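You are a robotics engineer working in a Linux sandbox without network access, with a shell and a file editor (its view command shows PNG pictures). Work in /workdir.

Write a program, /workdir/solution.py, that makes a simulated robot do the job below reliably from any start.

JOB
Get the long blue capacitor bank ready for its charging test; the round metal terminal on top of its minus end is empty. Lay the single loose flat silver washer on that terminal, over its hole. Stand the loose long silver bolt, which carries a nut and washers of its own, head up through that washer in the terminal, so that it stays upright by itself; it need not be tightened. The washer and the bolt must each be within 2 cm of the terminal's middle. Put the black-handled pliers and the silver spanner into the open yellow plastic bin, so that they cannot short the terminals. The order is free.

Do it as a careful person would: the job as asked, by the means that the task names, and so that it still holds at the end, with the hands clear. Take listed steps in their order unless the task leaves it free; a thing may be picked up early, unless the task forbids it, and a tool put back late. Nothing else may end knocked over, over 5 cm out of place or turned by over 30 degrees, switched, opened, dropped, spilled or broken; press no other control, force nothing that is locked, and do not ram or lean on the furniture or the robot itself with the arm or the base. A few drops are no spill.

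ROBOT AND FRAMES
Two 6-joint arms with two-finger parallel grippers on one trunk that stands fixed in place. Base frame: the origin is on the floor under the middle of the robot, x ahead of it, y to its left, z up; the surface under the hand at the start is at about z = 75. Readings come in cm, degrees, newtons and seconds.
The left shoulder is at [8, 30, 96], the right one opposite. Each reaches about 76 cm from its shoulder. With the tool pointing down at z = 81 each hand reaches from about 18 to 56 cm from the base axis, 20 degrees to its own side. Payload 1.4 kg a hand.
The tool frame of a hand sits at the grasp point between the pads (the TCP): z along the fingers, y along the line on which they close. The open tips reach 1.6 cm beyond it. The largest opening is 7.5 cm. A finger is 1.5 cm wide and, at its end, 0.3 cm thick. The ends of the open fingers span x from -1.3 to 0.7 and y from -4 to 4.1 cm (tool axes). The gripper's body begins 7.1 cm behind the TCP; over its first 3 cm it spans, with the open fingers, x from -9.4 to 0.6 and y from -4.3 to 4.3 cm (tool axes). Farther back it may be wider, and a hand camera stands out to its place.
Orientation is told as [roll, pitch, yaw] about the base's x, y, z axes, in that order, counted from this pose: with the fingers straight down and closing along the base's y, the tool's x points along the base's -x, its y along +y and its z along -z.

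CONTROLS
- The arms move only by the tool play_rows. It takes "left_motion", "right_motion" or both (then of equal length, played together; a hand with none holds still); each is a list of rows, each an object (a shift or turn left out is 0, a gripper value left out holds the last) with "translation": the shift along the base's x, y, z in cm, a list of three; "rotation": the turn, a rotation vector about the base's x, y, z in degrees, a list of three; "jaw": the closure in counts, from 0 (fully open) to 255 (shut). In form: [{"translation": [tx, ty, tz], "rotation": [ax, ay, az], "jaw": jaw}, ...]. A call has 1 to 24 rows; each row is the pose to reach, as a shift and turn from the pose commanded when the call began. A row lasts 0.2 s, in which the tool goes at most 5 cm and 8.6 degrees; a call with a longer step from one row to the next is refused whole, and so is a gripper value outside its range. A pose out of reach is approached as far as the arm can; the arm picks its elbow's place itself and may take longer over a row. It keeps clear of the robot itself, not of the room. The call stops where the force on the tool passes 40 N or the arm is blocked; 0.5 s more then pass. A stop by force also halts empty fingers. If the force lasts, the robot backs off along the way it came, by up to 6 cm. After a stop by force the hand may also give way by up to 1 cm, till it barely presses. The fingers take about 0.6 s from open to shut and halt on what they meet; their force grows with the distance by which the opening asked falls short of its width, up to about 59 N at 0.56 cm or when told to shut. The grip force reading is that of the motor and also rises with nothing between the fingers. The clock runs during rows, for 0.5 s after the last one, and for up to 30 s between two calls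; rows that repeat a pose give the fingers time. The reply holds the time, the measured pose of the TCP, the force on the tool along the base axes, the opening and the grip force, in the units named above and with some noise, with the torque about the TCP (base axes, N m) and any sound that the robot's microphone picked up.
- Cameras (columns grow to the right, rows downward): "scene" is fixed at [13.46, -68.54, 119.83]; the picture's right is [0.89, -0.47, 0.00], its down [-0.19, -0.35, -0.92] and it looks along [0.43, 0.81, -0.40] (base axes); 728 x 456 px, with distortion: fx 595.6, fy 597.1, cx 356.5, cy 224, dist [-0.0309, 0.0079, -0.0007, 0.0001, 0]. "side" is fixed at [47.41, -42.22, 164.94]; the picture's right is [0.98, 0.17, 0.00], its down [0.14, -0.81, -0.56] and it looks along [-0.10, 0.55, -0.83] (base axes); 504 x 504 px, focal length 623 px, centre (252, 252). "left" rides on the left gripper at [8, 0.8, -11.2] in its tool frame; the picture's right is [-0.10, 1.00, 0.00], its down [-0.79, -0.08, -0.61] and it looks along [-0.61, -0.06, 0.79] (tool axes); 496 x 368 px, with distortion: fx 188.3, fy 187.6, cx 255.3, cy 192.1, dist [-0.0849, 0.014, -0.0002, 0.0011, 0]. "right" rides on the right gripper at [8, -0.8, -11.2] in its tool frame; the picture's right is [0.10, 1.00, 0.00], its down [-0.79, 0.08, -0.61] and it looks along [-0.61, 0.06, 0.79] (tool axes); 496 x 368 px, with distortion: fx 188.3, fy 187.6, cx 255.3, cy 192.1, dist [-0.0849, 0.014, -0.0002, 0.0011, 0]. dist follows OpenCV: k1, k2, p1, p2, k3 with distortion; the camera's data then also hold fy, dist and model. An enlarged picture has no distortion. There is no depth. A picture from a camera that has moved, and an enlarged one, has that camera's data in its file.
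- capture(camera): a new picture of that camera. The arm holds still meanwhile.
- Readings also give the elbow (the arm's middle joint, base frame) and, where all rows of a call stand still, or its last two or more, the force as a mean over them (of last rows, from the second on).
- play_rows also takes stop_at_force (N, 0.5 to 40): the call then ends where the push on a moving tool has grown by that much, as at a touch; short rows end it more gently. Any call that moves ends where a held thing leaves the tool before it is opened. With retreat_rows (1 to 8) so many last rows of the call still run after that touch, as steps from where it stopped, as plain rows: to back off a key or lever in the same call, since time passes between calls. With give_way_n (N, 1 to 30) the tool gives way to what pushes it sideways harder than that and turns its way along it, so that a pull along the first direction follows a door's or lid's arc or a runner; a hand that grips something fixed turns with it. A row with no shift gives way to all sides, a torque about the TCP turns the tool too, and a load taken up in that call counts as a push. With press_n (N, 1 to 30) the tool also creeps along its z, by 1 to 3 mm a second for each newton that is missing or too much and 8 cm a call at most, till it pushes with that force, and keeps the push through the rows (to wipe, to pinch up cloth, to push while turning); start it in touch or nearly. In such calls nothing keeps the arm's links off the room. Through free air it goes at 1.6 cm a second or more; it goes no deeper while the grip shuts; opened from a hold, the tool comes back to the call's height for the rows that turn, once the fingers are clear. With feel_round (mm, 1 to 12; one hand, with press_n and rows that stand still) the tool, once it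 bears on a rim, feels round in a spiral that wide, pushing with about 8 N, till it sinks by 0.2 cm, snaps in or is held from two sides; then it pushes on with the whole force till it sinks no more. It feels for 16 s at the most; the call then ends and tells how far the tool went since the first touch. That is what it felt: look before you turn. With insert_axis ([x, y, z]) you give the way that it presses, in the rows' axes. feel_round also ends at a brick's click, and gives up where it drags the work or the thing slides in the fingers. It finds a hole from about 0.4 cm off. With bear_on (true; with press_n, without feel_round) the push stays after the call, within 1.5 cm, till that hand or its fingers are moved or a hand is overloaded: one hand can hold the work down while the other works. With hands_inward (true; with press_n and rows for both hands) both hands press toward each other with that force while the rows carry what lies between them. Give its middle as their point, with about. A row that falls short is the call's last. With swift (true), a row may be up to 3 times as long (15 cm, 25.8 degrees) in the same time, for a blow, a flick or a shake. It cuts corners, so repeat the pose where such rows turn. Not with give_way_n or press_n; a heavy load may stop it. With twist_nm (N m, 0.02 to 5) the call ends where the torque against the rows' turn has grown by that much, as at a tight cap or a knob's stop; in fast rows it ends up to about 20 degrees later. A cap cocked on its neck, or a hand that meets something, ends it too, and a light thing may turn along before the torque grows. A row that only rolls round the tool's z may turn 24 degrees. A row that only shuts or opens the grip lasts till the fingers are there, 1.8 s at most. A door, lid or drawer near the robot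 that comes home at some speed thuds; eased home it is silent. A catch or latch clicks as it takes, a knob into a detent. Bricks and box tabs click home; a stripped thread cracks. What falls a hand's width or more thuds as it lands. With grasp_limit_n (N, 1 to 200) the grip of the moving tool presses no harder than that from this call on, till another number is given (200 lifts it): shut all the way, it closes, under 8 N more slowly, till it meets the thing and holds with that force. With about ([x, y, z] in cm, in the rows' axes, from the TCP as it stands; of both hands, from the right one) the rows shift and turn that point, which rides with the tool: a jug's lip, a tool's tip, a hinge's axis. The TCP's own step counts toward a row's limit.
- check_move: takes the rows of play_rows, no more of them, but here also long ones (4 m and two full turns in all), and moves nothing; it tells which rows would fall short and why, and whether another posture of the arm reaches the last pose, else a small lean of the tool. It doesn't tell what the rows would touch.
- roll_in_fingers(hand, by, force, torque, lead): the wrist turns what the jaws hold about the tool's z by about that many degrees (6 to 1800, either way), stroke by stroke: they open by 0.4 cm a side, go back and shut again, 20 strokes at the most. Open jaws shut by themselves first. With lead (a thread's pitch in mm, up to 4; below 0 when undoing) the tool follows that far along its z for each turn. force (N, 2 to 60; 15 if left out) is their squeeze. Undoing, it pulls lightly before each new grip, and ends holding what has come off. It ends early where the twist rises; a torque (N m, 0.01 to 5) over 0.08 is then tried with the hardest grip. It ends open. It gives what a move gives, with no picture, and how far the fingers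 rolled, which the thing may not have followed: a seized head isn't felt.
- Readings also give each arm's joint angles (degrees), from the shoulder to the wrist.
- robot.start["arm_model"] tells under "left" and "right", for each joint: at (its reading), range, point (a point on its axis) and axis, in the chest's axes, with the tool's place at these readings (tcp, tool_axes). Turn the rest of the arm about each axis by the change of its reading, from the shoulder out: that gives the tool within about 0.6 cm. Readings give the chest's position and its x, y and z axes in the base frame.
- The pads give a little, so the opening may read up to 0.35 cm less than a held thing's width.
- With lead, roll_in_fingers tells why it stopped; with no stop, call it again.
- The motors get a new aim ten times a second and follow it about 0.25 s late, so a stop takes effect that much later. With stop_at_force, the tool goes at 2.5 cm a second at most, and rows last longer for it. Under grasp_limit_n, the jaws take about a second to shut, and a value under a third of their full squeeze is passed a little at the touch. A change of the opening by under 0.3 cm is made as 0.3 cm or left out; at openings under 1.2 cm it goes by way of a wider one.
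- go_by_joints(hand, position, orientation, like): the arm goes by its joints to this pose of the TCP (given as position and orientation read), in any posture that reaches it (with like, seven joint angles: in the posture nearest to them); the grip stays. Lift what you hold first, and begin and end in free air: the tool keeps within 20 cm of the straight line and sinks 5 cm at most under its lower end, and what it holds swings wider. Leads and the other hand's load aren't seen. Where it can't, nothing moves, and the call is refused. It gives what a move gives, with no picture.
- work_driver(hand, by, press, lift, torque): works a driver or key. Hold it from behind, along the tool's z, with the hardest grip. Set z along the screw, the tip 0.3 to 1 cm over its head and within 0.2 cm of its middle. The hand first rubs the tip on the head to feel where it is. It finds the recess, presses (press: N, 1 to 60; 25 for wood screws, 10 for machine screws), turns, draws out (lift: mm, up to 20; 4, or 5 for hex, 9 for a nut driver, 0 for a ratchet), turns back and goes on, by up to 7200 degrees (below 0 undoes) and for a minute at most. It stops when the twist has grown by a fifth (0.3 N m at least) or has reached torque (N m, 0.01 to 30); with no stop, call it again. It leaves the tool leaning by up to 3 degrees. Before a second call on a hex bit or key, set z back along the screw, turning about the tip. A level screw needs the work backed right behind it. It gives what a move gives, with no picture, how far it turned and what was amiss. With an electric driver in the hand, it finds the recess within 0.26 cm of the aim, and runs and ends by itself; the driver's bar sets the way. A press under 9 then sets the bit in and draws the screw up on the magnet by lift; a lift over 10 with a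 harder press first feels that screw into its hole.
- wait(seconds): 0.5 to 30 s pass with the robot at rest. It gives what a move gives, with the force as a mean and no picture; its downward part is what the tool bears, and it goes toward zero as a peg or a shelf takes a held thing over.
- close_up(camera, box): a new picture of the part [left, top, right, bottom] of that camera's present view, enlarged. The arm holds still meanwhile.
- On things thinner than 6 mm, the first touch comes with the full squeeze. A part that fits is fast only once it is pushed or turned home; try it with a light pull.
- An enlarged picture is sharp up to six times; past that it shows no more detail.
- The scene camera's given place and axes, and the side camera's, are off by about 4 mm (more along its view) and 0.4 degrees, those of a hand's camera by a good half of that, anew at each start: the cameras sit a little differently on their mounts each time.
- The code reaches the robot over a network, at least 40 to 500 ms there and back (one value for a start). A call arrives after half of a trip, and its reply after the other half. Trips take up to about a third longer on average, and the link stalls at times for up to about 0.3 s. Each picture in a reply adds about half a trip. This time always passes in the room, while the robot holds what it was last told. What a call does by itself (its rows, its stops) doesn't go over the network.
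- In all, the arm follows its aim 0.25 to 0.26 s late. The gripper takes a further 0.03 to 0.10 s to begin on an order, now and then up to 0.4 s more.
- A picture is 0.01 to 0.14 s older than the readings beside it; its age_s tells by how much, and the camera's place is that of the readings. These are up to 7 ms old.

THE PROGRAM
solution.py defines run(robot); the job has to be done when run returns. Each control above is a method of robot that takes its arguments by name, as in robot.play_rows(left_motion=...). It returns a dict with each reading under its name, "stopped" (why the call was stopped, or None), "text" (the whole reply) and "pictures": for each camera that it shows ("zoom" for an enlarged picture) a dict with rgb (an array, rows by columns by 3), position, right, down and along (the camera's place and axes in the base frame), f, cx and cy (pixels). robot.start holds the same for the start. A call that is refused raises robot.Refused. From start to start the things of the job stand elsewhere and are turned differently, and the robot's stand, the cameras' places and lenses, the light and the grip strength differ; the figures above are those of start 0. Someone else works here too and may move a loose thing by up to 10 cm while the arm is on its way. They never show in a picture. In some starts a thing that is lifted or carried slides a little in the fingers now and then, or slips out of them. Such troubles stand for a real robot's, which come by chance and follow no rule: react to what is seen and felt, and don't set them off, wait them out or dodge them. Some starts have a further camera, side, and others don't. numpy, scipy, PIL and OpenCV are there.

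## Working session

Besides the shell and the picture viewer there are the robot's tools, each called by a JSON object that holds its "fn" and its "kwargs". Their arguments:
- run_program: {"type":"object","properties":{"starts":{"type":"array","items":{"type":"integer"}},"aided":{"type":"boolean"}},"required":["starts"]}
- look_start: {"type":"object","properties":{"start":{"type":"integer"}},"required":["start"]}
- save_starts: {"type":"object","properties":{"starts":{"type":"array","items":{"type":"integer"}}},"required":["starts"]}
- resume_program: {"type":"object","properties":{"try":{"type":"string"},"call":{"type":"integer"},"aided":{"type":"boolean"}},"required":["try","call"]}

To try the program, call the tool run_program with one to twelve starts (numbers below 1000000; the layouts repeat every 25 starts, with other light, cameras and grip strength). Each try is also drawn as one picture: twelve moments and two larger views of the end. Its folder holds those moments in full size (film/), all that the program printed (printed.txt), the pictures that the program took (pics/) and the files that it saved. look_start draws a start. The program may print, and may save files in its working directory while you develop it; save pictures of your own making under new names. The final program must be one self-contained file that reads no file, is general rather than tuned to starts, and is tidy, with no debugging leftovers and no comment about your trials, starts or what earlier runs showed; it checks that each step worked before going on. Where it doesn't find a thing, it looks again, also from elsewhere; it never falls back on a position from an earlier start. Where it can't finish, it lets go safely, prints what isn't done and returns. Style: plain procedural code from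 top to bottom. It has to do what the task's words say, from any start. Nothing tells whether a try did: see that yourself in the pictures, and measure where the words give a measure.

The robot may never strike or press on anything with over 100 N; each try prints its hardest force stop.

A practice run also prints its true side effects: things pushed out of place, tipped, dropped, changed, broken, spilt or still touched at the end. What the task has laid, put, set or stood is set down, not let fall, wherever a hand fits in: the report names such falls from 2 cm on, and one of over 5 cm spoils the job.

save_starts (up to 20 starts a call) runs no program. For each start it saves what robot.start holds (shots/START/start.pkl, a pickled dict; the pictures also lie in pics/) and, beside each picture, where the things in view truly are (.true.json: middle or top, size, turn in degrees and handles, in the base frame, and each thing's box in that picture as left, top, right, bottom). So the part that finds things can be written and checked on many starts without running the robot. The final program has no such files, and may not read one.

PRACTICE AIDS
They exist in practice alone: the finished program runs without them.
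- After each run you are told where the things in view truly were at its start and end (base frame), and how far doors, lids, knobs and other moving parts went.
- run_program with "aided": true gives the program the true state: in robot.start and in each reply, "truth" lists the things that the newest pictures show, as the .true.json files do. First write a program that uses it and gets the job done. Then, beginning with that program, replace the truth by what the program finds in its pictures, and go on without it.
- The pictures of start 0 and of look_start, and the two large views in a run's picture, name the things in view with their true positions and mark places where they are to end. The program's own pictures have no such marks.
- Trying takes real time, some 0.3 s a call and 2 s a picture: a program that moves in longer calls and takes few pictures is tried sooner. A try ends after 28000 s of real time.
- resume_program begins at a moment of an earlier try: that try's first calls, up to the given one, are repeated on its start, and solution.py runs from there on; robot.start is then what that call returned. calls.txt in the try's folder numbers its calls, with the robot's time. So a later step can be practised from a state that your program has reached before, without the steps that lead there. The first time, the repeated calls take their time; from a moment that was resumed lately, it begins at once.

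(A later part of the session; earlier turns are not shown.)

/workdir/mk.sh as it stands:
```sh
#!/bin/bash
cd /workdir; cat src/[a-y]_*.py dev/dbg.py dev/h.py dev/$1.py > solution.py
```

```bash
cd /workdir; ls runs/048_start103 runs/048_start103/pics | head -20; ls runs/048_start103/pics | wc -l; sed -n 1,6p runs/048_start103/calls.txt | cut -c1-300; for s in 103 106 107; do echo $s; cat runs/048_start$s/printed.txt; ls runs/048_start$s/pics | grep png | tr '\n' ' ' | sed 's/.png//g'; echo; done
```

```text
runs/048_start103:
calls.txt
film
film.png
pics
printed.txt
solution.py

runs/048_start103/pics:
000_left.json
000_left.png
000_right.json
000_right.png
000_scene.json
000_scene.png
000_side.json
000_side.png
008_left.json
008_left.png
012_left.json
286
1 2.9 s play_rows
2 4.4 s play_rows
3 7.6 s play_rows
4 9.1 s play_rows
5 10.4 s play_rows
6 11.6 s wait
103
Setback with the bolt: the washer has moved off the hole.
The job is done.
000_left 000_right 000_scene 000_side 008_left 012_left 015_left 018_zoom 021_left 025_left 028_left 031_zoom 034_left 036_zoom 040_left 043_left 047_left 053_right 057_right 060_right 062_zoom 066_right 070_right 073_right 076_zoom 079_right 081_zoom 085_right 088_right 092_right 099_zoom 106_zoom 111_zoom 115_zoom 119_zoom 131_zoom 135_zoom 141_zoom 143_zoom 155_zoom 161_zoom 168_zoom 172_zoom 176_zoom 186_zoom 191_zoom 197_zoom 199_zoom 210_zoom 216_zoom 219_zoom 223_zoom 226_zoom 229_zoom 232_zoom 238_zoom 242_zoom 248_zoom 264_zoom 271_zoom 276_zoom 281_zoom 293_zoom 300_zoom 305_zoom 315_zoom 329_zoom 334_zoom 340_zoom 342_zoom 353_zoom 358_zoom 364_zoom 368_zoom 373_zoom 378_zoom 391_zoom 395_zoom 399_zoom 402_zoom 412_zoom 419_zoom 421_zoom 433_zoom 440_zoom 442_zoom 457_zoom 464_zoom 466_zoom 478_zoom 485_zoom 487_zoom 491_zoom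 498_zoom 505_zoom 525_left 528_left 531_left 533_zoom 537_left 540_left 543_left 545_zoom 548_left 550_zoom 553_left 556_left 559_left 564_right 567_right 570_right 572_zoom 576_right 579_right 582_right 584_zoom 587_right 589_zoom 592_right 595_right 598_right 605_zoom 609_zoom 613_zoom 618_zoom 627_zoom 641_zoom 646_zoom 650_zoom 652_zoom 661_zoom 665_zoom 669_zoom 673_zoom 679_zoom 687_zoom 697_zoom 702_zoom 707_zoom 709_zoom 721_zoom 727_zoom 793_zoom 
106
Setback with the bolt: the terminal's hole is not to be seen through the washer.
The job is done.
000_left 000_right 000_scene 000_side 008_left 012_left 016_left 018_zoom 022_left 026_left 029_left 032_zoom 035_left 038_zoom 041_left 045_left 049_left 055_right 059_right 063_right 065_zoom 069_right 073_right 076_right 079_zoom 082_right 085_zoom 088_right 092_right 096_right 102_zoom 109_zoom 114_zoom 118_zoom 122_zoom 133_zoom 137_zoom 143_zoom 145_zoom 156_zoom 162_zoom 167_zoom 170_zoom 173_zoom 183_zoom 189_zoom 195_zoom 197_zoom 207_zoom 213_zoom 217_zoom 223_zoom 232_zoom 245_zoom 249_zoom 254_zoom 256_zoom 267_zoom 271_zoom 276_zoom 281_zoom 286_zoom 294_zoom 304_zoom 309_zoom 314_zoom 316_zoom 324_zoom 328_zoom 330_zoom 335_zoom 341_zoom 346_zoom 367_left 370_left 374_left 376_zoom 380_left 383_left 386_left 388_zoom 391_left 393_zoom 396_left 399_left 403_left 408_right 411_right 414_right 416_zoom 419_right 422_right 425_right 427_zoom 431_right 433_zoom 436_right 439_right 442_right 449_zoom 453_zoom 458_zoom 463_zoom 472_zoom 487_zoom 491_zoom 496_zoom 498_zoom 509_zoom 514_zoom 520_zoom 524_zoom 527_zoom 532_zoom 535_zoom 540_zoom 551_zoom 556_zoom 561_zoom 563_zoom 573_zoom 579_zoom 657_zoom 
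107
Setback with the washer: stopped in row 8 (left hand): the held thing left the tool; the commanded pose is now the measured one.
Setback with the bolt: the terminal's hole is not to be seen through the washer.
The job is done.
000_left 000_right 000_scene 000_side 008_left 012_left 015_left 018_zoom 021_left 025_left 028_left 030_zoom 034_left 036_zoom 040_left 043_left 047_left 053_right 056_right 060_right 062_zoom 066_right 069_right 073_right 075_zoom 078_right 080_zoom 084_right 088_right 091_right 098_zoom 105_zoom 112_zoom 115_zoom 118_zoom 131_zoom 137_zoom 143_zoom 145_zoom 156_zoom 162_zoom 167_zoom 170_zoom 173_zoom 183_zoom 188_zoom 194_zoom 196_zoom 208_zoom 214_zoom 219_zoom 225_zoom 234_zoom 251_zoom 255_zoom 270_zoom 275_zoom 280_zoom 289_zoom 305_zoom 309_zoom 314_zoom 316_zoom 324_zoom 328_zoom 334_zoom 338_zoom 343_zoom 349_zoom 359_zoom 364_zoom 368_zoom 370_zoom 382_zoom 386_zoom 388_zoom 392_zoom 398_zoom 404_zoom 426_left 429_left 432_left 434_zoom 437_left 440_left 443_left 445_zoom 448_left 450_zoom 453_left 458_left 461_left 466_right 469_right 473_right 475_zoom 478_right 481_right 484_right 486_zoom 489_right 491_zoom 496_right 499_right 502_right 509_zoom 512_zoom 517_zoom 521_zoom 524_zoom 538_zoom 542_zoom 546_zoom 548_zoom 559_zoom 569_zoom 575_zoom 587_zoom 591_zoom 594_zoom 598_zoom 603_zoom 607_zoom 616_zoom 620_zoom 624_zoom 626_zoom 637_zoom 643_zoom 721_zoom 
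```

View /workdir/runs/048_start103/film.png

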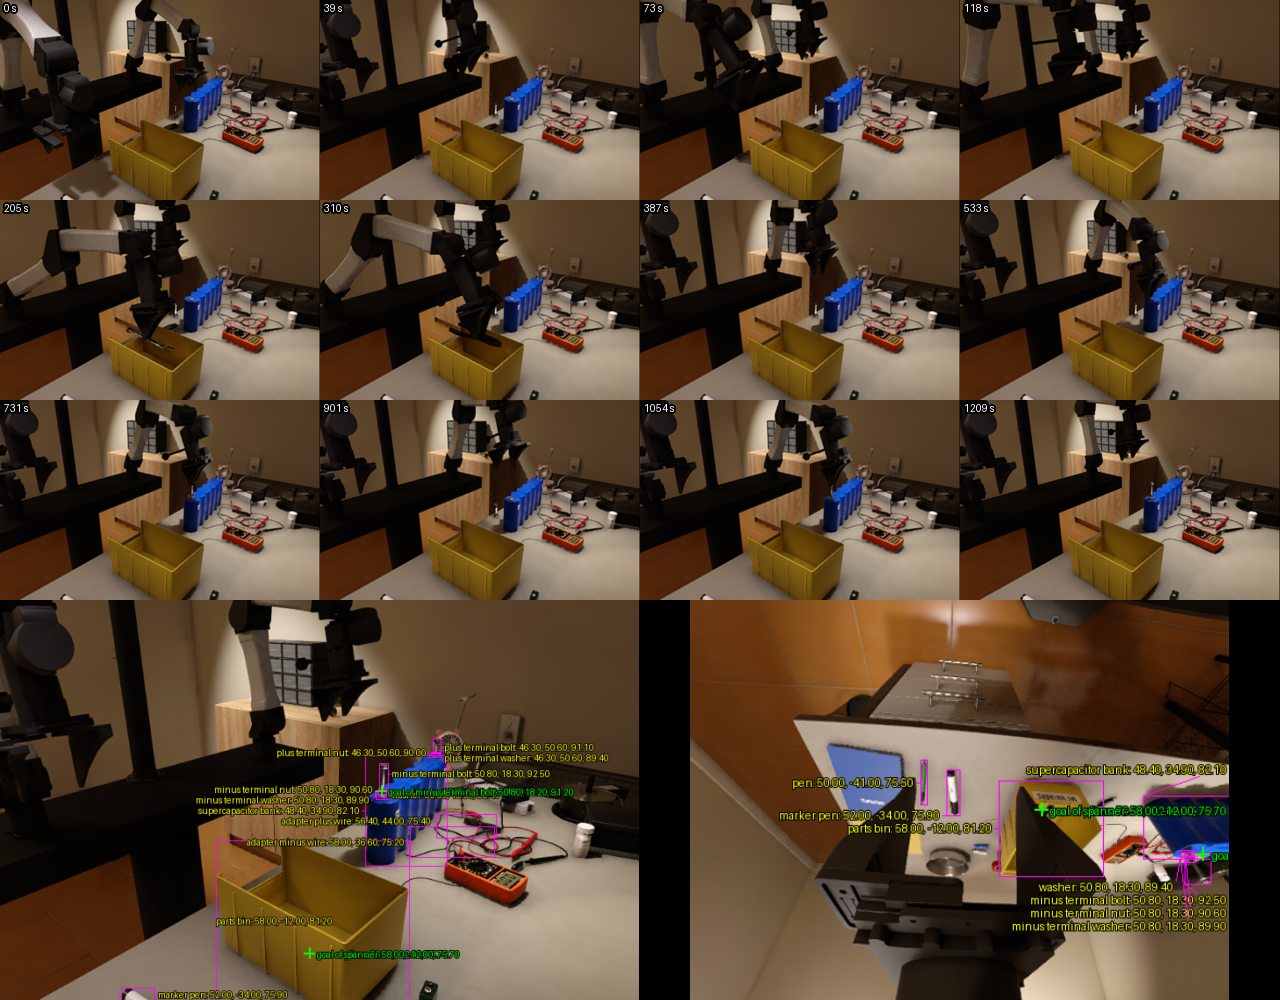

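```bash
cd /workdir && cat > tools/sheet.py <<'EOF'
import sys,glob,cv2,numpy as np
run,a,b=sys.argv[1],int(sys.argv[2]),int(sys.argv[3]);w=int(sys.argv[5]) if len(sys.argv)>5 else 310
ims=[]
for f in sorted(glob.glob(f'/workdir/runs/{run}/pics/*.png')):
    n=int(f.split('/')[-1].split('_')[0])
    if a<=n<=b:
        im=cv2.resize(cv2.imread(f),(w,w*368//496),interpolation=cv2.INTER_AREA);cv2.putText(im,str(n),(3,14),0,.5,(0,255,255),1);ims.append(im)
c=1550//w
while len(ims)%c:ims.append(ims[0]*0)
cv2.imwrite(sys.argv[4],np.vstack([np.hstack(ims[i:i+c]) for i in range(0,len(ims),c)]))
EOF
python tools/sheet.py 048_start103 329 505 /tmp/a.png; python tools/sheet.py 048_start106 267 346 /tmp/b.png; python tools/sheet.py 048_start107 324 404 /tmp/c.png
```

```text
(no output)
```

View /tmp/a.png

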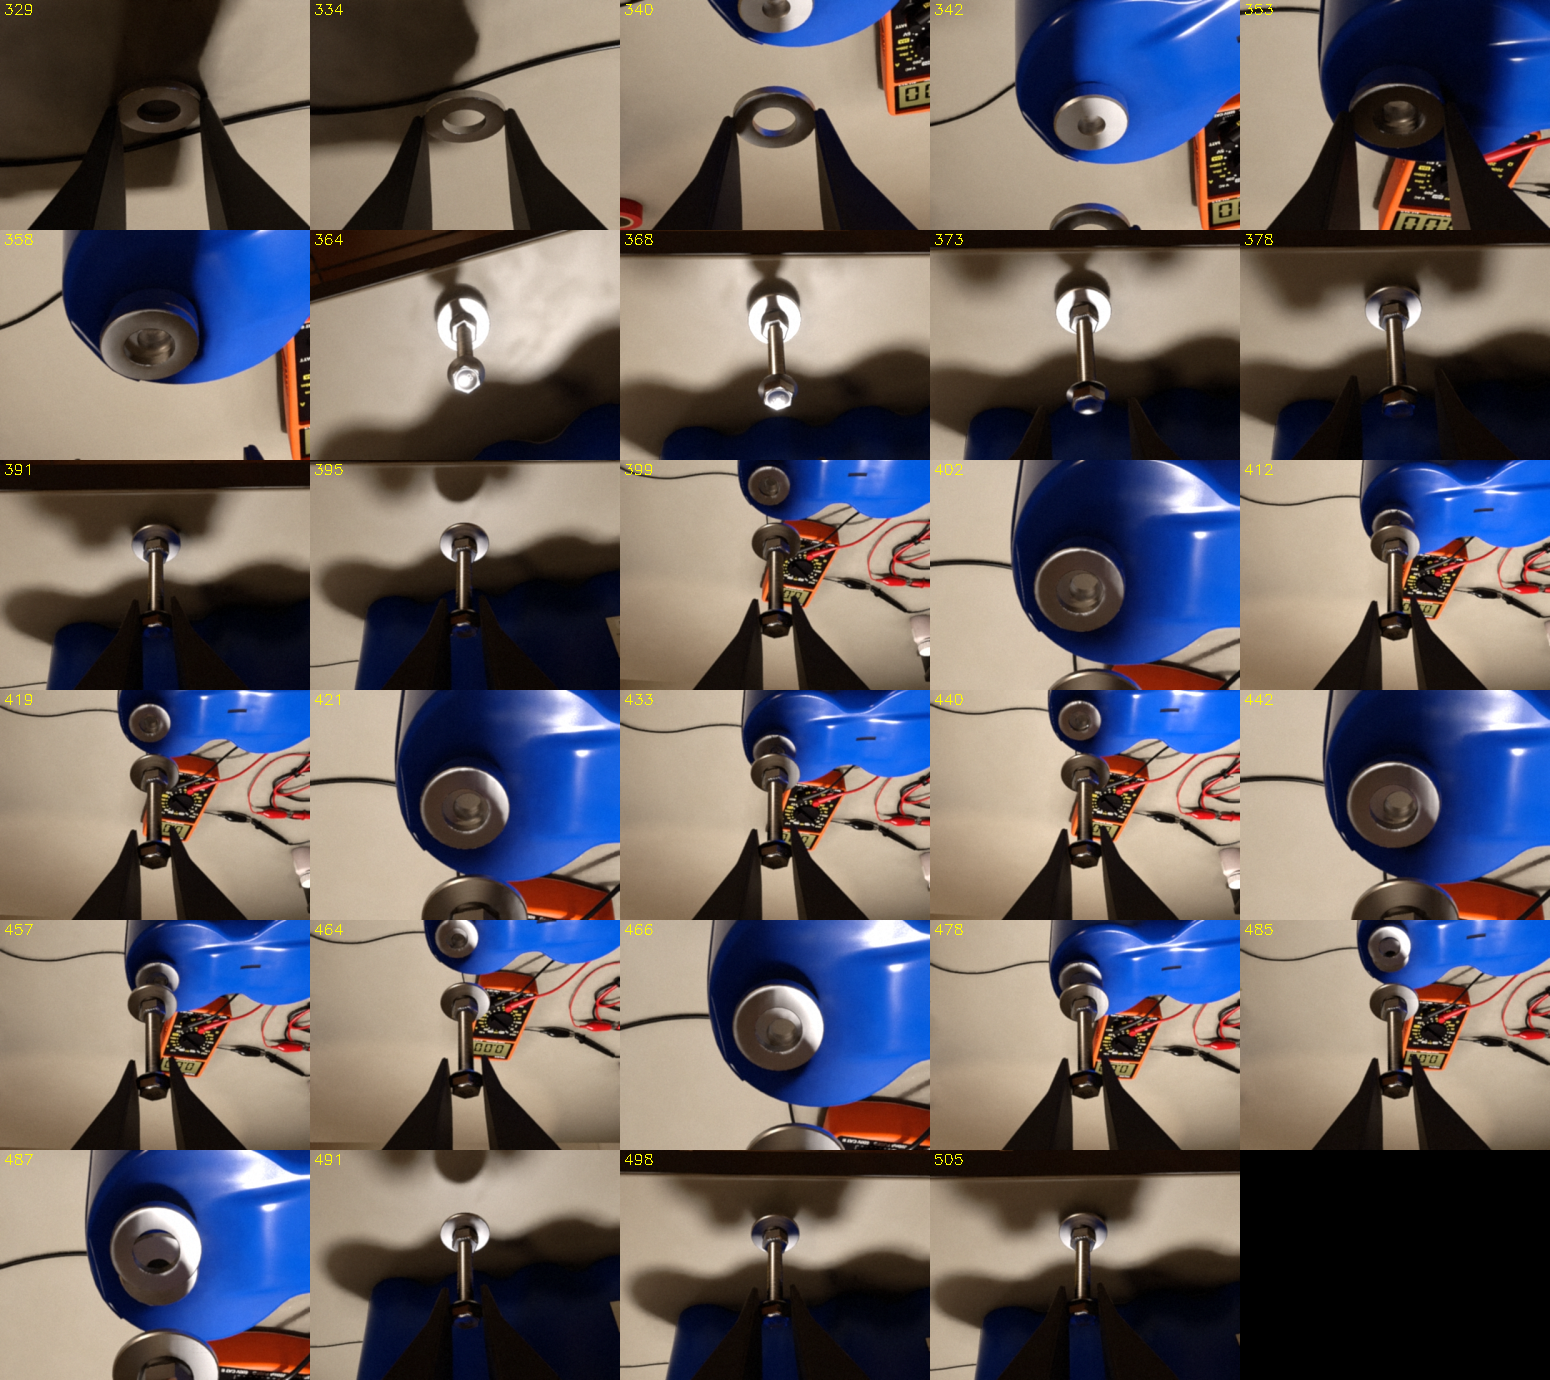

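View /tmp/b.png

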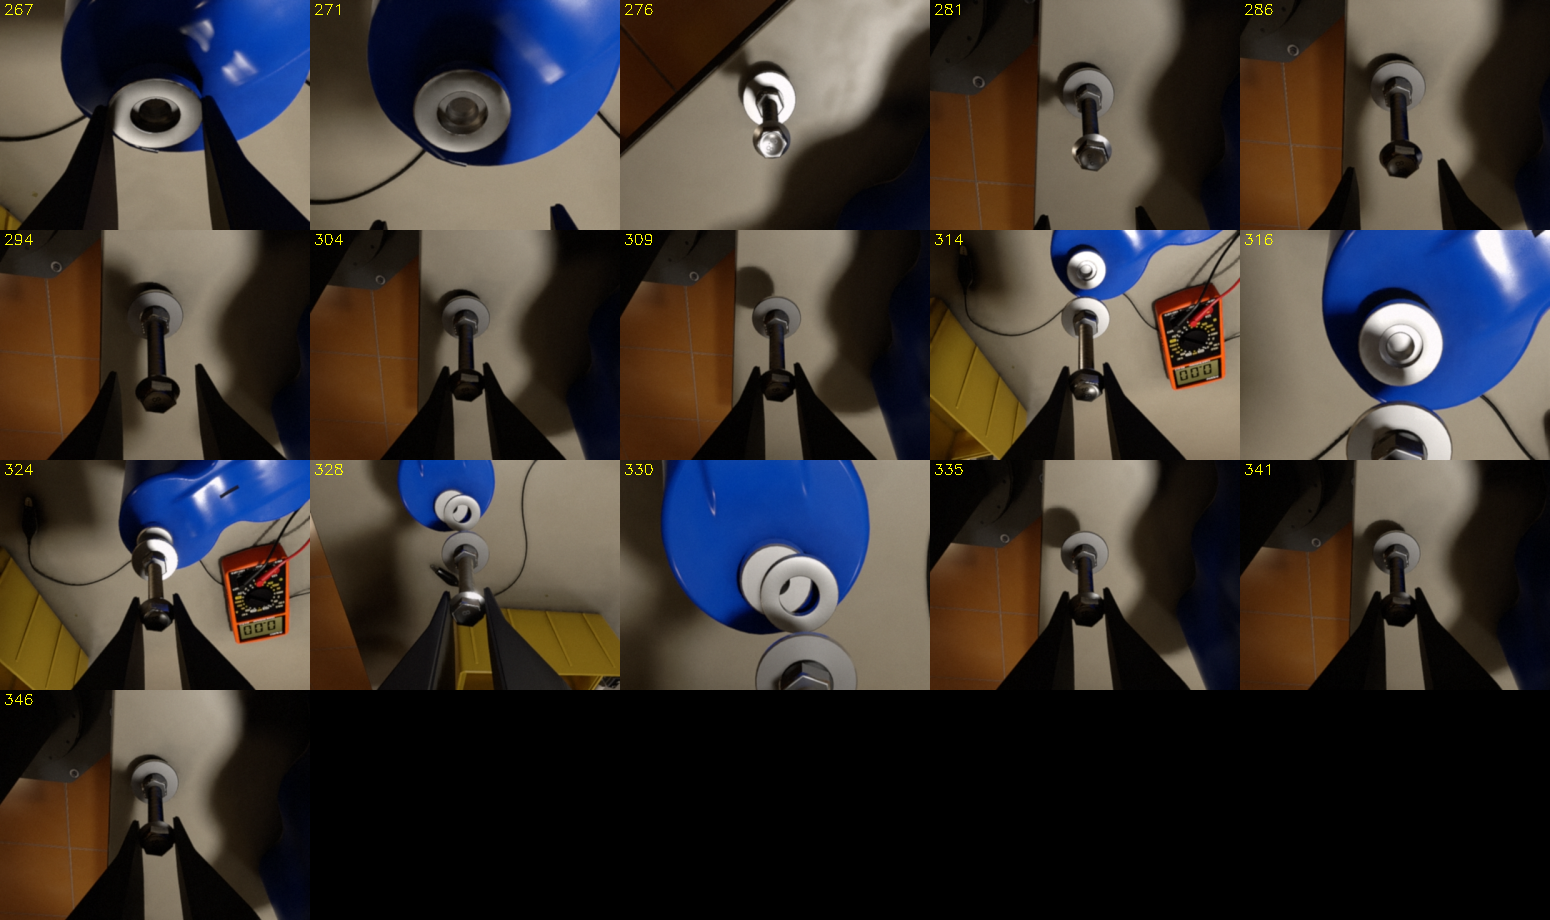

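View /tmp/c.png

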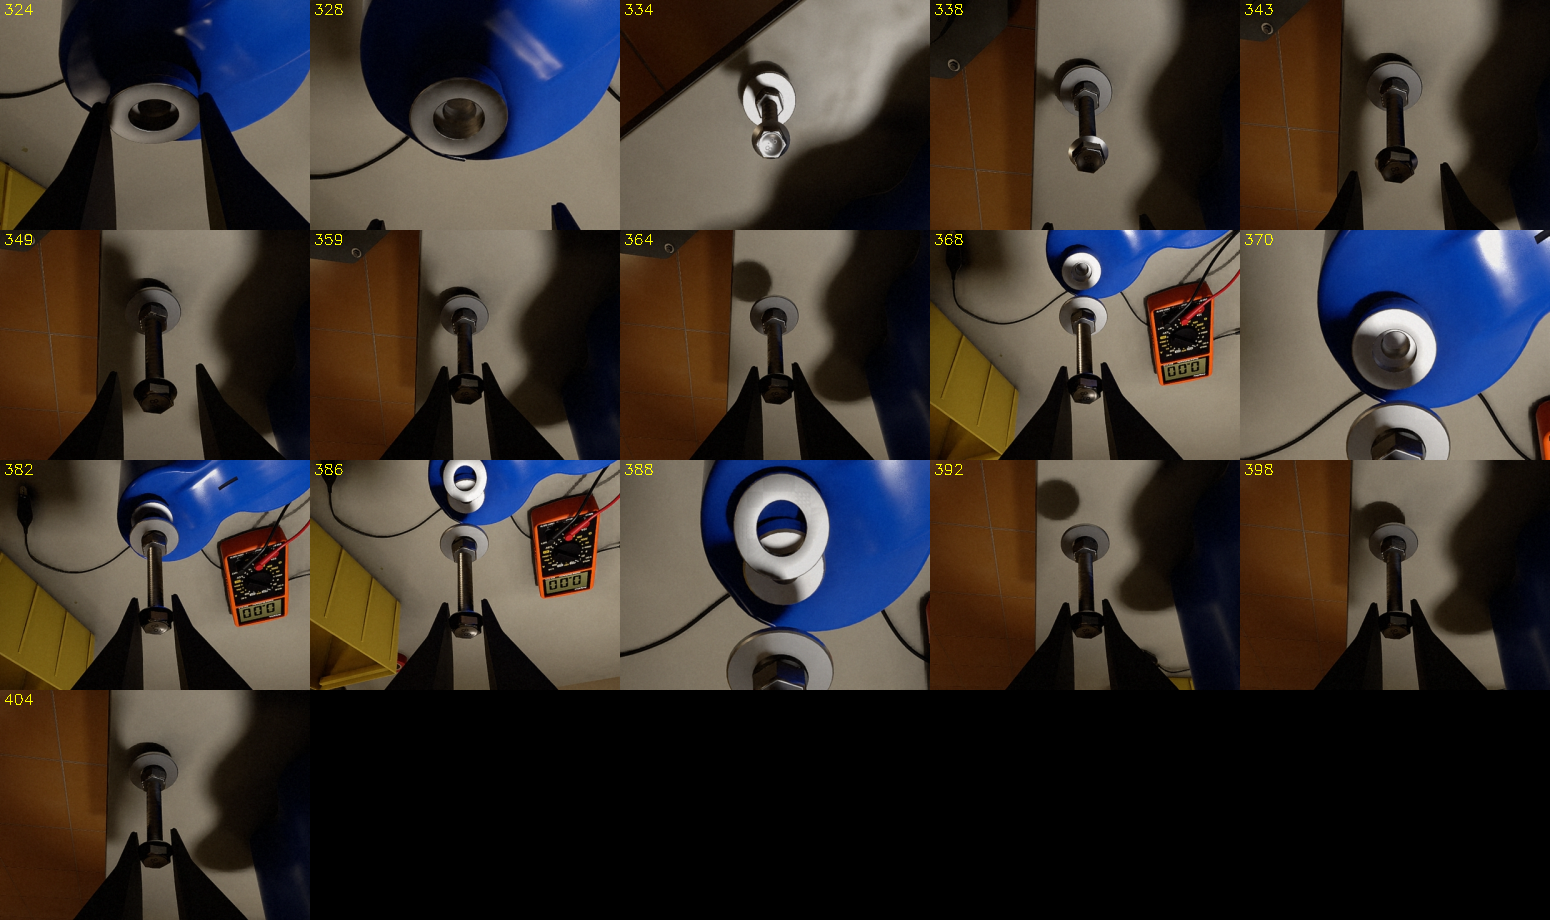

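```bash
cd /workdir && for d in runs/03[4-7]_* runs/043*; do echo "$d: $(grep -c 'bolt held' $d/log.txt) | $(grep HOLDS $d/log.txt | tr '\n' ';') | $(grep -h Setback $d/log.txt | cut -c1-70| tr '\n' ';')"; done; diff <(sed -n '/^def start_thread/,/^def screw_in/p;/^def lower_onto/,/^def let_go/p;/^def hover/,/^def lower/p' runs/036_start9/solution.py) <(sed -n '/^def start_thread/,/^def screw_in/p;/^def set_down/,/^def let_go/p;/^def hover/,/^def set_down/p' solution.py); ./mk.sh g1
```

```text
runs/034_start10: 0 | HOLDS True [ 0.14 -0.11 -0.05] [ 0.15 -0.1   0.03]; | Setback with the spanner: the spanner is no longer where it was.;Setback with the washer: the left arm stopped: stopped in row 5 (left ;Setback with the washer: the left arm stopped: stopped in row 10 (left;
runs/034_start12: 0 | HOLDS True [-0.    0.01 -0.1 ] [ 0.03 -0.18 -0.04]; | 
runs/034_start13: 0 | HOLDS True [ 0.13 -0.07 -0.02] [ 0.06 -0.02  0.15]; | Setback with the bolt: the left arm stopped: stopped in row 7 (left ha;
runs/034_start2: 0 | HOLDS True [ 0.06  0.   -0.06] [0.07 0.14 0.01]; | 
runs/034_start4: 0 | HOLDS False [-0.12  0.29 -0.15] [-0.12  0.29 -0.15];HOLDS True [ 0.23 -0.11 -0.  ] [ 0.22 -0.21 -0.  ]; | Setback with the pliers: the pliers has shifted in the fingers.;Setback with the pliers: the pliers has shifted in the fingers.;Setback with the pliers: the pliers has shifted in the fingers.;
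runs/034_start9: 0 | HOLDS False [-1.05  0.2  -0.15] [-1.05  0.2  -0.15]; | Setback with the washer: the left arm stopped: stopped in row 4 (left ;Setback with the bolt: the washer is not to be seen on the terminal.;Setback with the bolt: the left camera does not find the bolt.;Setback with the bolt: the right camera does not find the bolt.;
runs/035_start7: 0 |  | Setback with the washer: the washer is not over the hole.;
runs/036_start11: 6 | HOLDS True [ 0.    0.07 -0.19] [ 0.2  -0.03 -0.27]; | Setback with the bolt: the left arm stopped: stopped in row 8 (left ha;
runs/036_start14: 5 | HOLDS True [ 0.    0.05 -0.16] [ 0.08  0.02 -0.11]; | 
runs/036_start15: 5 | HOLDS True [ 0.05  0.05 -0.01] [ 0.08  0.2  -0.11]; | 
runs/036_start16: 5 | HOLDS True [ 0.09 -0.04  0.07] [ 0.1  -0.25 -0.01]; | 
runs/036_start18: 5 | HOLDS True [ 0.13  0.08 -0.08] [-0.04  0.03  0.  ]; | Setback with the spanner: the spanner cannot be seen in the expected p;
runs/036_start9: 5 | HOLDS True [-0.01  0.07 -0.12] [ 0.03 -0.07 -0.12]; | Setback with the spanner: the right arm stopped: stopped in row 7 (rig;
runs/037_start19: 7 | HOLDS True [-0.04 -0.01 -0.09] [ 0.01 -0.06 -0.04]; | 
runs/037_start20: 5 | HOLDS True [ 0.02  0.04 -0.07] [0.13 0.13 0.11]; | 
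runs/037_start21: 2 |  | Setback with the bolt: the left arm stopped: stopped in row 4 (left ha;Setback with the bolt: the left camera does not find the bolt.;Setback with the bolt: the right camera does not find the bolt.;
runs/037_start22: 5 | HOLDS True [-0.01  0.02 -0.01] [ 0.07 -0.02  0.04]; | 
runs/037_start23: 5 | HOLDS True [ 0.06  0.05 -0.09] [ 0.11  0.11 -0.06]; | Setback with the spanner: the spanner cannot be seen in the expected p;
runs/037_start24: 5 | HOLDS True [-0.   -0.04 -0.02] [ 0.09 -0.18  0.05]; | 
runs/043_start21: 15 | HOLDS True [ 0.16 -0.08 -0.03] [ 0.03 -0.27 -0.09]; | Setback with the bolt: the left arm stopped: stopped in row 2 (left ha;Setback with the bolt: the left arm stopped: out of reach.;Setback with the bolt: the left arm stopped: stopped in row 3 (left ha;
9,80c9,10
< def let_go(hand):
<     """Opens the fingers a little and takes the hand straight up."""
<     set_jaw(hand, min(opening(hand) + 1.6, FULL_OPENING))
<     hand.load = None
<     pose = tool_pose(hand)
<     path = climb(hand, pose, max(CRUISE, pose[0][2] + 3))
<     move(hand, *path[1:3], step=1.0)
<     move(hand, *path[3:])
< 
< 
< def put_back(hand, thing):
<     """Sets the held thing down as it was found, however it now sits in the fingers."""
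<     place = values_pose(thing.taken_from)
<     if np.linalg.norm(tool_pose(hand)[0] - thing.taken_at[0]) > 5:
<         carry(hand, raised(hand, compose(place, thing.grip), 3))
<     for rise in (1.0, 0.0, -0.2):
<         with suppress(Slipped):
<             check_grip(hand, thing)
<         settle(hand, lifted(compose(place, thing.grip), rise), invert(thing.grip)[0], tries=2)
<     thing.values = thing.taken_from
< 
< 
< def withdraw(hand):
<     """After a failure: puts back what the hand still holds, and gets the hand out of the way."""
<     thing = hand.load
<     if thing and opening(hand) > 0.4:
<         with suppress(Failed):
<             put_back(hand, thing)
<     elif thing:
<         below = compose(tool_pose(hand), invert(thing.grip))[0][:2]
<         thing.values = np.r_[below, BENCH + thing.height, 0, 0, thing.values[5:]]
<     for action in (let_go, park):
<         with suppress(Failed):
<             action(hand)
< 
< 
< # ---------------------------------------------------------------- the steps of the job
< 
< def in_bin(room, tool):
<     x, y, z = placed(invert(values_pose(room.bin.values)), [middle_of(tool, tool.values)])[0]
<     return abs(x) < 8 and abs(y) < 6.5 and z < 5
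< 
< 
< def stow(hand, room, tool):
<     find(hand, room, tool)
<     if in_bin(room, tool):
<         return
<     grasp(hand, room, tool)
<     lift(hand, tool)
<     hover(hand, room, tool, 15)
<     follow(hand, room.bin, 0.4)
<     pose = plan_rest(hand, room, tool)
<     path = climb(hand, pose, pose[0][2] + 14)[::-1]
<     settle(hand, path[0], tolerance=(0.25, 0.5), tries=2)
<     move(hand, *path[1:], lifted(pose, -0.3), step=1.0)
<     tool.values = pose_values(compose(tool_pose(hand), invert(tool.grip)), tool.values[6])
<     tool.values[2:5] = room.bin.values[2] + room.bin.floor + tool.height, 0, 0
<     let_go(hand)
<     travel(hand, vantage(hand, room, outline_ends(tool, tool.values)))
<     follow(hand, tool, 0.5, 0.6)
<     if not in_bin(room, tool):
<         raise Failed(f"the {tool.name} is not in the bin")
< 
< 
< def off_terminal(room, thing):
<     """How far a thing's foot is from the mouth of the terminal's hole: sideways and upward."""
<     offset = thing.values[:3] - thing.height * UP - room.terminal.values[:3]
<     return np.hypot(*offset[:2]), offset[2]
< 
< 
< def lower_onto_terminal(hand, thing, pose, gap, press):
< def lower_onto_terminal(hand, thing, pose, gap, press):
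---
> def set_down(hand, thing, pose, gap, press):
> def set_down(hand, thing, pose, gap, press):
87,139c17
< def well_between_pads(washer):
<     x, _, z = invert(washer.grip)[0] - TIP
<     return -0.7 < x < 0.2 and z < -0.02
< 
< 
< def lay_washer(hand, room, washer):
<     find(hand, room, washer)
<     with suppress(Failed):
<         if off_terminal(room, washer)[0] < 0.7 and np.linalg.norm(find_hole(hand, room)) < 0.2:
<             return
<     for _ in range(3):
<         grasp(hand, room, washer)
<         if well_between_pads(washer):
<             break
<     lift(hand, washer)
<     hover(hand, room, washer, 2.4)
<     follow(hand, room.terminal, 0.4)
<     pose, above, way, left = plan_rest(hand, room, washer), aimed_pose(hand), 0, 0
<     for _ in range(4):
<         pose = pose[0] + way - left, pose[1]
<         left = lower_onto_terminal(hand, washer, pose, 0.6, 0.3)
<         washer.values[:3] = compose(tool_pose(hand), invert(washer.grip))[0]
<         way = find_hole(hand, room)
<         if np.linalg.norm(way) < 0.1:
<             break
<     hand.load = None
<     set_jaw(hand, washer.opening + 0.6)
<     move(hand, lifted(pose, 1.5), above, step=0.7)
<     if np.linalg.norm(find_hole(hand, room)) > 0.3:
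<         raise Failed("the washer is not over the hole")
< 
< 
< def stroke(hand, bolt, pose, centre):
<     """Presses lightly on the held bolt and turns it clockwise."""
<     pressed = [lifted(turned(pose, centre, -angle), -0.5) for angle in range(0, bolt.stroke + 1, 15)]
<     move(hand, *pressed, turned(pose, centre, -bolt.stroke), step=2.0)
< 
< 
< def thread_holds(hand, bolt):
<     """Turns the held bolt where it stands. A light pull then tells whether its thread has caught."""
<     hand.load = None
<     stroke(hand, bolt, tool_pose(hand), bolt.values[:3])
<     before = tool_pose(hand)
<     move(hand, raised(hand, before, 1.8), step=1.1)
<     if tool_pose(hand)[0][2] - before[0][2] > 0.5:
<         hand.load = bolt
<         return False
<     move(hand, before, step=1.1)
<     check_grip(hand, bolt)
<     return True
< 
< 
< def start_thread(hand, room, bolt, aside):
---
> def let_go(hand):
142d19
<     """Sets the held bolt through the washer, with its aim put aside by so much, and tells whether it has caught."""
144,145d20
<     hover(hand, room, bolt, 2.4)
<     if np.linalg.norm(find_hole(hand, room)) > 0.35:
148d22
<         raise Failed("the washer has moved off the hole")
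150,153c24
<     position, rotation = plan_rest(hand, room, bolt)
<     lower_onto_terminal(hand, bolt, (position + rotation[:, :2] @ aside, rotation), WASHER_HEIGHT + 0.3, 0.1)
<     lower_onto_terminal(hand, bolt, (position + rotation[:, :2] @ aside, rotation), WASHER_HEIGHT + 0.3, 0.1)
<     check_grip(hand, bolt)
---
>     set_down(hand, bolt, (position + rotation[:, :2] @ aside, rotation), WASHER_HEIGHT + 0.3, 0.1)
156,158d26
<     return off_terminal(room, bolt)[0] < 0.45 and np.hypot(*bolt.values[3:5]) < 0.08 and thread_holds(hand, bolt)
< 
< 
162,347d29
< def screw_in(hand, bolt):
<     """Turns the bolt on by a turn and a half, stroke by stroke."""
<     centre = bolt.values[:3]
<     pose = turned(tool_pose(hand), centre, bolt.stroke)
<     while bolt.turned < 540:
<         set_jaw(hand, bolt.opening)
<         move(hand, *(turned(pose, centre, -angle) for angle in range(bolt.stroke - 15, -1, -15)), step=2.0)
<         settle(hand, pose, tolerance=(0.12, 0.15), tries=3)
<         if set_jaw(hand, 0, 25) < bolt.width[0]:
<             raise Failed("the bolt's head is not in the fingers")
<         stroke(hand, bolt, pose, centre)
<         bolt.turned += bolt.stroke
< 
< 
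< def stand_bolt(hand, room, bolt):
<     find(hand, room, bolt)
<     if bolt.taken_from is not None and off_terminal(room, bolt)[0] > 1:
<         lay_washer(hand, room, room.washer)
<         find(hand, room, bolt)
<     grasp(hand, room, bolt)
<     if off_terminal(room, bolt)[0] > 1 or not thread_holds(hand, bolt):
<         lift(hand, bolt)
<         bolt.turned = 0
<         asides = [(0, 0), (0, 0), (0.2, 0), (-0.2, 0), (0, 0.2), (0, -0.2)]
<         if not any(start_thread(hand, room, bolt, aside) for aside in asides):
<             raise Failed("the bolt's thread does not catch")
<     screw_in(hand, bolt)
<     let_go(hand)
<     follow(hand, bolt, 0.3)
<     sideways, upward = off_terminal(room, bolt)
<     if sideways > 1.2 or upward > 0.8 or np.hypot(*bolt.values[3:5]) > 0.1:
<         raise Failed("the bolt does not stand in the terminal")
< 
< 
< def persist(step, thing, hands, room):
<     """Tries a step till it has worked, with the hand nearer to the target. If that finds no way, the other takes over."""
<     handovers = 0
<     for _ in range(8):
<         try:
<             if not room.views:
<                 map_room(hands, room)
<             nearer_first = sorted(hands, key=lambda hand: np.linalg.norm(hand.pivots[0] - thing.target.values[:3]))
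<             hand = nearer_first[handovers % 2]
<             step(hand, room, thing)
<             park(hand)
<             return True
<         except Failed as trouble:
<             print(f"Setback with the {thing.name}: {trouble}.")
<             for hand in hands:
<                 withdraw(hand)
<             handovers += isinstance(trouble, NoWay)
<             if handovers == 4:
<                 break
<             if not isinstance(trouble, Slipped):
<                 room.views = []
<     return False
< 
< 
< import pickle,os
< _print=print
< def print(*a):
<     with open('log.txt','a') as f:_print(*a,file=f)
<     if a and str(a[0]).startswith(('FAILED','Not','Setback','The job')):_print(*a)
< LOG=[];TAG=[''];CALLS=[0];FITS=[]
< _look=look
< def look(hand,target=None,radius=0.0,tag=None):
<     v=_look(hand,target,radius);v.tag=tag or TAG[0];v.target=target;v.fits=[];v.call=CALLS[0];v.truth=TRUTH[0];LOG.append(v);return v
< _fit=fit_outline
< def fit_outline(views,outline,start,spread,*a):
<     x,q=_fit(views,outline,start,spread,*a)
<     for v in views:
<         if hasattr(v,'fits'):v.fits.append((outline.__name__,x,q,project(v,outline(x,v).mean(1))))
<     return x,q
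< TRUTH=[None];CAP=[850]
< class Counted:
<     def __init__(s,r):s.r=r;s.start=r.start;s.Refused=r.Refused
<     def __getattr__(s,k):
<         f=getattr(s.r,k)
<         def g(**a):
<             CALLS[0]+=1
<             if CALLS[0]>CAP[0]:raise RuntimeError('call cap')
<             o=f(**a)
<             if o.get('truth'):TRUTH[0]=o['truth']
<             if o.get('stopped') or 'hear' in o.get('text','') :print('   call',CALLS[0],k,'stopped:',o.get('stopped'))
<             return o
<         return g
< def truth(robot,name):
<     for t in (TRUTH[0] or [])+robot.start.get('truth',[]):
<         if t['name']==name:return t
< def bare(h):return SimpleNamespace(**{k:(getattr(x,'name',x) if k=='load' else x) for k,x in vars(h).items() if k not in('robot','reading')})
< def save(robot,**extra):
<     out=[]
<     for v in LOG:
<         d=dict(vars(v));h=d.pop('hand');d['hand']=bare(h) if h else None
<         out.append(SimpleNamespace(**d))
<     pickle.dump(dict(views=out,truth=robot.start.get('truth'),**extra),open('log.pkl','wb'))
< def checkpoint(name,hands,**state):
<     print('checkpoint',name,'call',CALLS[0]);pickle.dump(([bare(h) for h in hands],state,CALLS[0]),open(name+'.pkl','wb'))
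< def restore(robot,path):
<     hands,state,CALLS[0]=pickle.load(open(path,'rb'))
<     r=robot.wait(seconds=.5)
<     for h in hands:h.robot=robot;h.reading=r
<     return hands,state
< np.set_printoptions(precision=2,suppress=True,linewidth=200)
< def run(robot):
<     robot=Counted(robot);ROBOT[0]=robot
<     try:go(robot)
<     finally:save(robot)
< ROBOT=[None]
< NAMES=dict(washer='washer',bolt='minus terminal bolt',pliers='pliers',spanner='spanner',bin='parts bin',terminal='supercapacitor bank')
< _measure=measure
< def measure(hand,thing,values,*a,**k):
<     TAG[0]=thing.name;n=len(LOG);out=_measure(hand,thing,values,*a,**k);f=max(LOG[-1].fits,key=lambda f:f[2])
<     t=truth(ROBOT[0],NAMES[thing.name])
<     print(' ',CALLS[0],thing.name,'ok  ' if out is not None else 'MISS','%.2f'%f[2],f[1],'d',(f[1]-values)[[0,1,2,5]],'w',opening(hand),'tip',placed(tool_pose(hand),[TIP])[0],*((t['centre'],t['yaw'],t['tilt']) if t else()))
<     TAG[0]='';return out
< _choose=choose
< def choose(cost,ranges):
<     out=_choose(cost,ranges)
<     if len(ranges)>2:print('  plan',np.round(out[0],1),'%.1f'%out[1])
<     return out
< _survey=survey
< def survey(hand,rise):
<     TAG[0]='survey';out=_survey(hand,rise);TAG[0]='';return out
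< _calibrate=calibrate
< def calibrate(hands,views):
<     out=_calibrate(hands,views);print('matches',out);return out
< _settle=settle
< def settle(hand,pose,*a,**k):
<     n=CALLS[0];out=_settle(hand,pose,*a,**k);print('     settle',CALLS[0]-n,out);return out
< def prepare(robot):
<     hands=[make_hand(robot,n) for n in('left','right')]
<     room=make_room();map_room(hands,room);print('bank',room.bank.values,'bin',room.bin.values)
<     return hands,room
< def ck(name,hands,room):
<     r=SimpleNamespace(**vars(room));r.views=[SimpleNamespace(**{**vars(v),'hand':v.hand.name}) for v in room.views]
<     checkpoint(name,hands,views=r.views,things={k:(t.values,getattr(t,'grip',None)) for k,t in vars(room).items() if k not in('views','shoulders')})
< def rs(robot,path):
<     hands,st=restore(robot,path);room=make_room()
<     for k,(v,g) in st['things'].items():getattr(room,k).values=None if v is None else np.r_[v,0][:7];getattr(room,k).grip=g;getattr(room,k).taken_from=None if g is None else v.copy()
<     for h in hands:h.load=h.load and getattr(room,h.load)
<     for v in st['views']:v.hand=hands[v.hand=='right']
<     room.views=st['views'];return hands,room
< _find_hole=find_hole
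< def find_hole(hand,room):
<     TAG[0]='seat';t=truth(ROBOT[0],'washer')
<     try:return _find_hole(hand,room)
<     finally:
<         w,f=LOG[-1].fits[-2:];t=truth(ROBOT[0],'washer');print(' ',CALLS[0],'seat %.2f %.2f'%(w[2],f[2]),w[1][:3],(f[1]-w[1][:3])[:2],t and t['centre']);TAG[0]=''
< _holds=thread_holds
< def thread_holds(hand,bolt):
<     T=ROOM[0].terminal.values[:3];r=tool_pose(hand)[1];F=np.c_[heading(bearing(r[:,0])),heading(bearing(r[:,1])),UP];a=(bolt.values[:3]-T)@F
<     out=_holds(hand,bolt);print('HOLDS',out,a,(bolt.values[:3]-T)@F);return out
< ROOM=[None];_room=make_room
< def make_room():ROOM[0]=_room();return ROOM[0]
< _check=check_grip
< def check_grip(hand,thing):
<     TAG[0]=thing.name;n=len(LOG)
<     try:_check(hand,thing)
<     finally:
<         t=truth(ROBOT[0],NAMES[thing.name]);TAG[0]=''
<         print(' ',CALLS[0],thing.name,'held',*(['%.2f'%f[2] for f in LOG[-1].fits] if len(LOG)>n else []),thing.values,'w',opening(hand),'in',invert(thing.grip)[0],*((t['centre'],t['tilt']) if t else()))
< _persist=persist
< def persist(step,thing,hands,room):
<     out=_persist(step,thing,hands,room);ck(thing.name,hands,room);return out
< _map=map_room
< def map_room(hands,room):
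<     _map(hands,room);print('bank',room.bank.values,'bin',room.bin.values)
<     if not os.path.exists('mapped.pkl'):ck('mapped',hands,room)
< def go(robot):
<     hands, room = [make_hand(robot, name) for name in ("left", "right")], make_room()
<     undone = []
<     for tool in (room.spanner, room.pliers):
<         if not persist(stow, tool, hands, room):
<             undone.append(f"the {tool.name} into the bin")
<     if not persist(lay_washer, room.washer, hands, room):
<         undone += ["the washer onto the terminal", "the bolt into the terminal"]
<     elif not persist(stand_bolt, room.bolt, hands, room):
<         undone.append("the bolt into the terminal")
<     print(f"Not done: {', '.join(undone)}." if undone else "The job is done.")
< def run(robot):
<     robot=Counted(robot);ROBOT[0]=robot
<     try:go(robot)
<     finally:save(robot)
< _well=well_between_pads
< def well_between_pads(w):print('GRIP',invert(w.grip)[0]-TIP);return _well(w)
```

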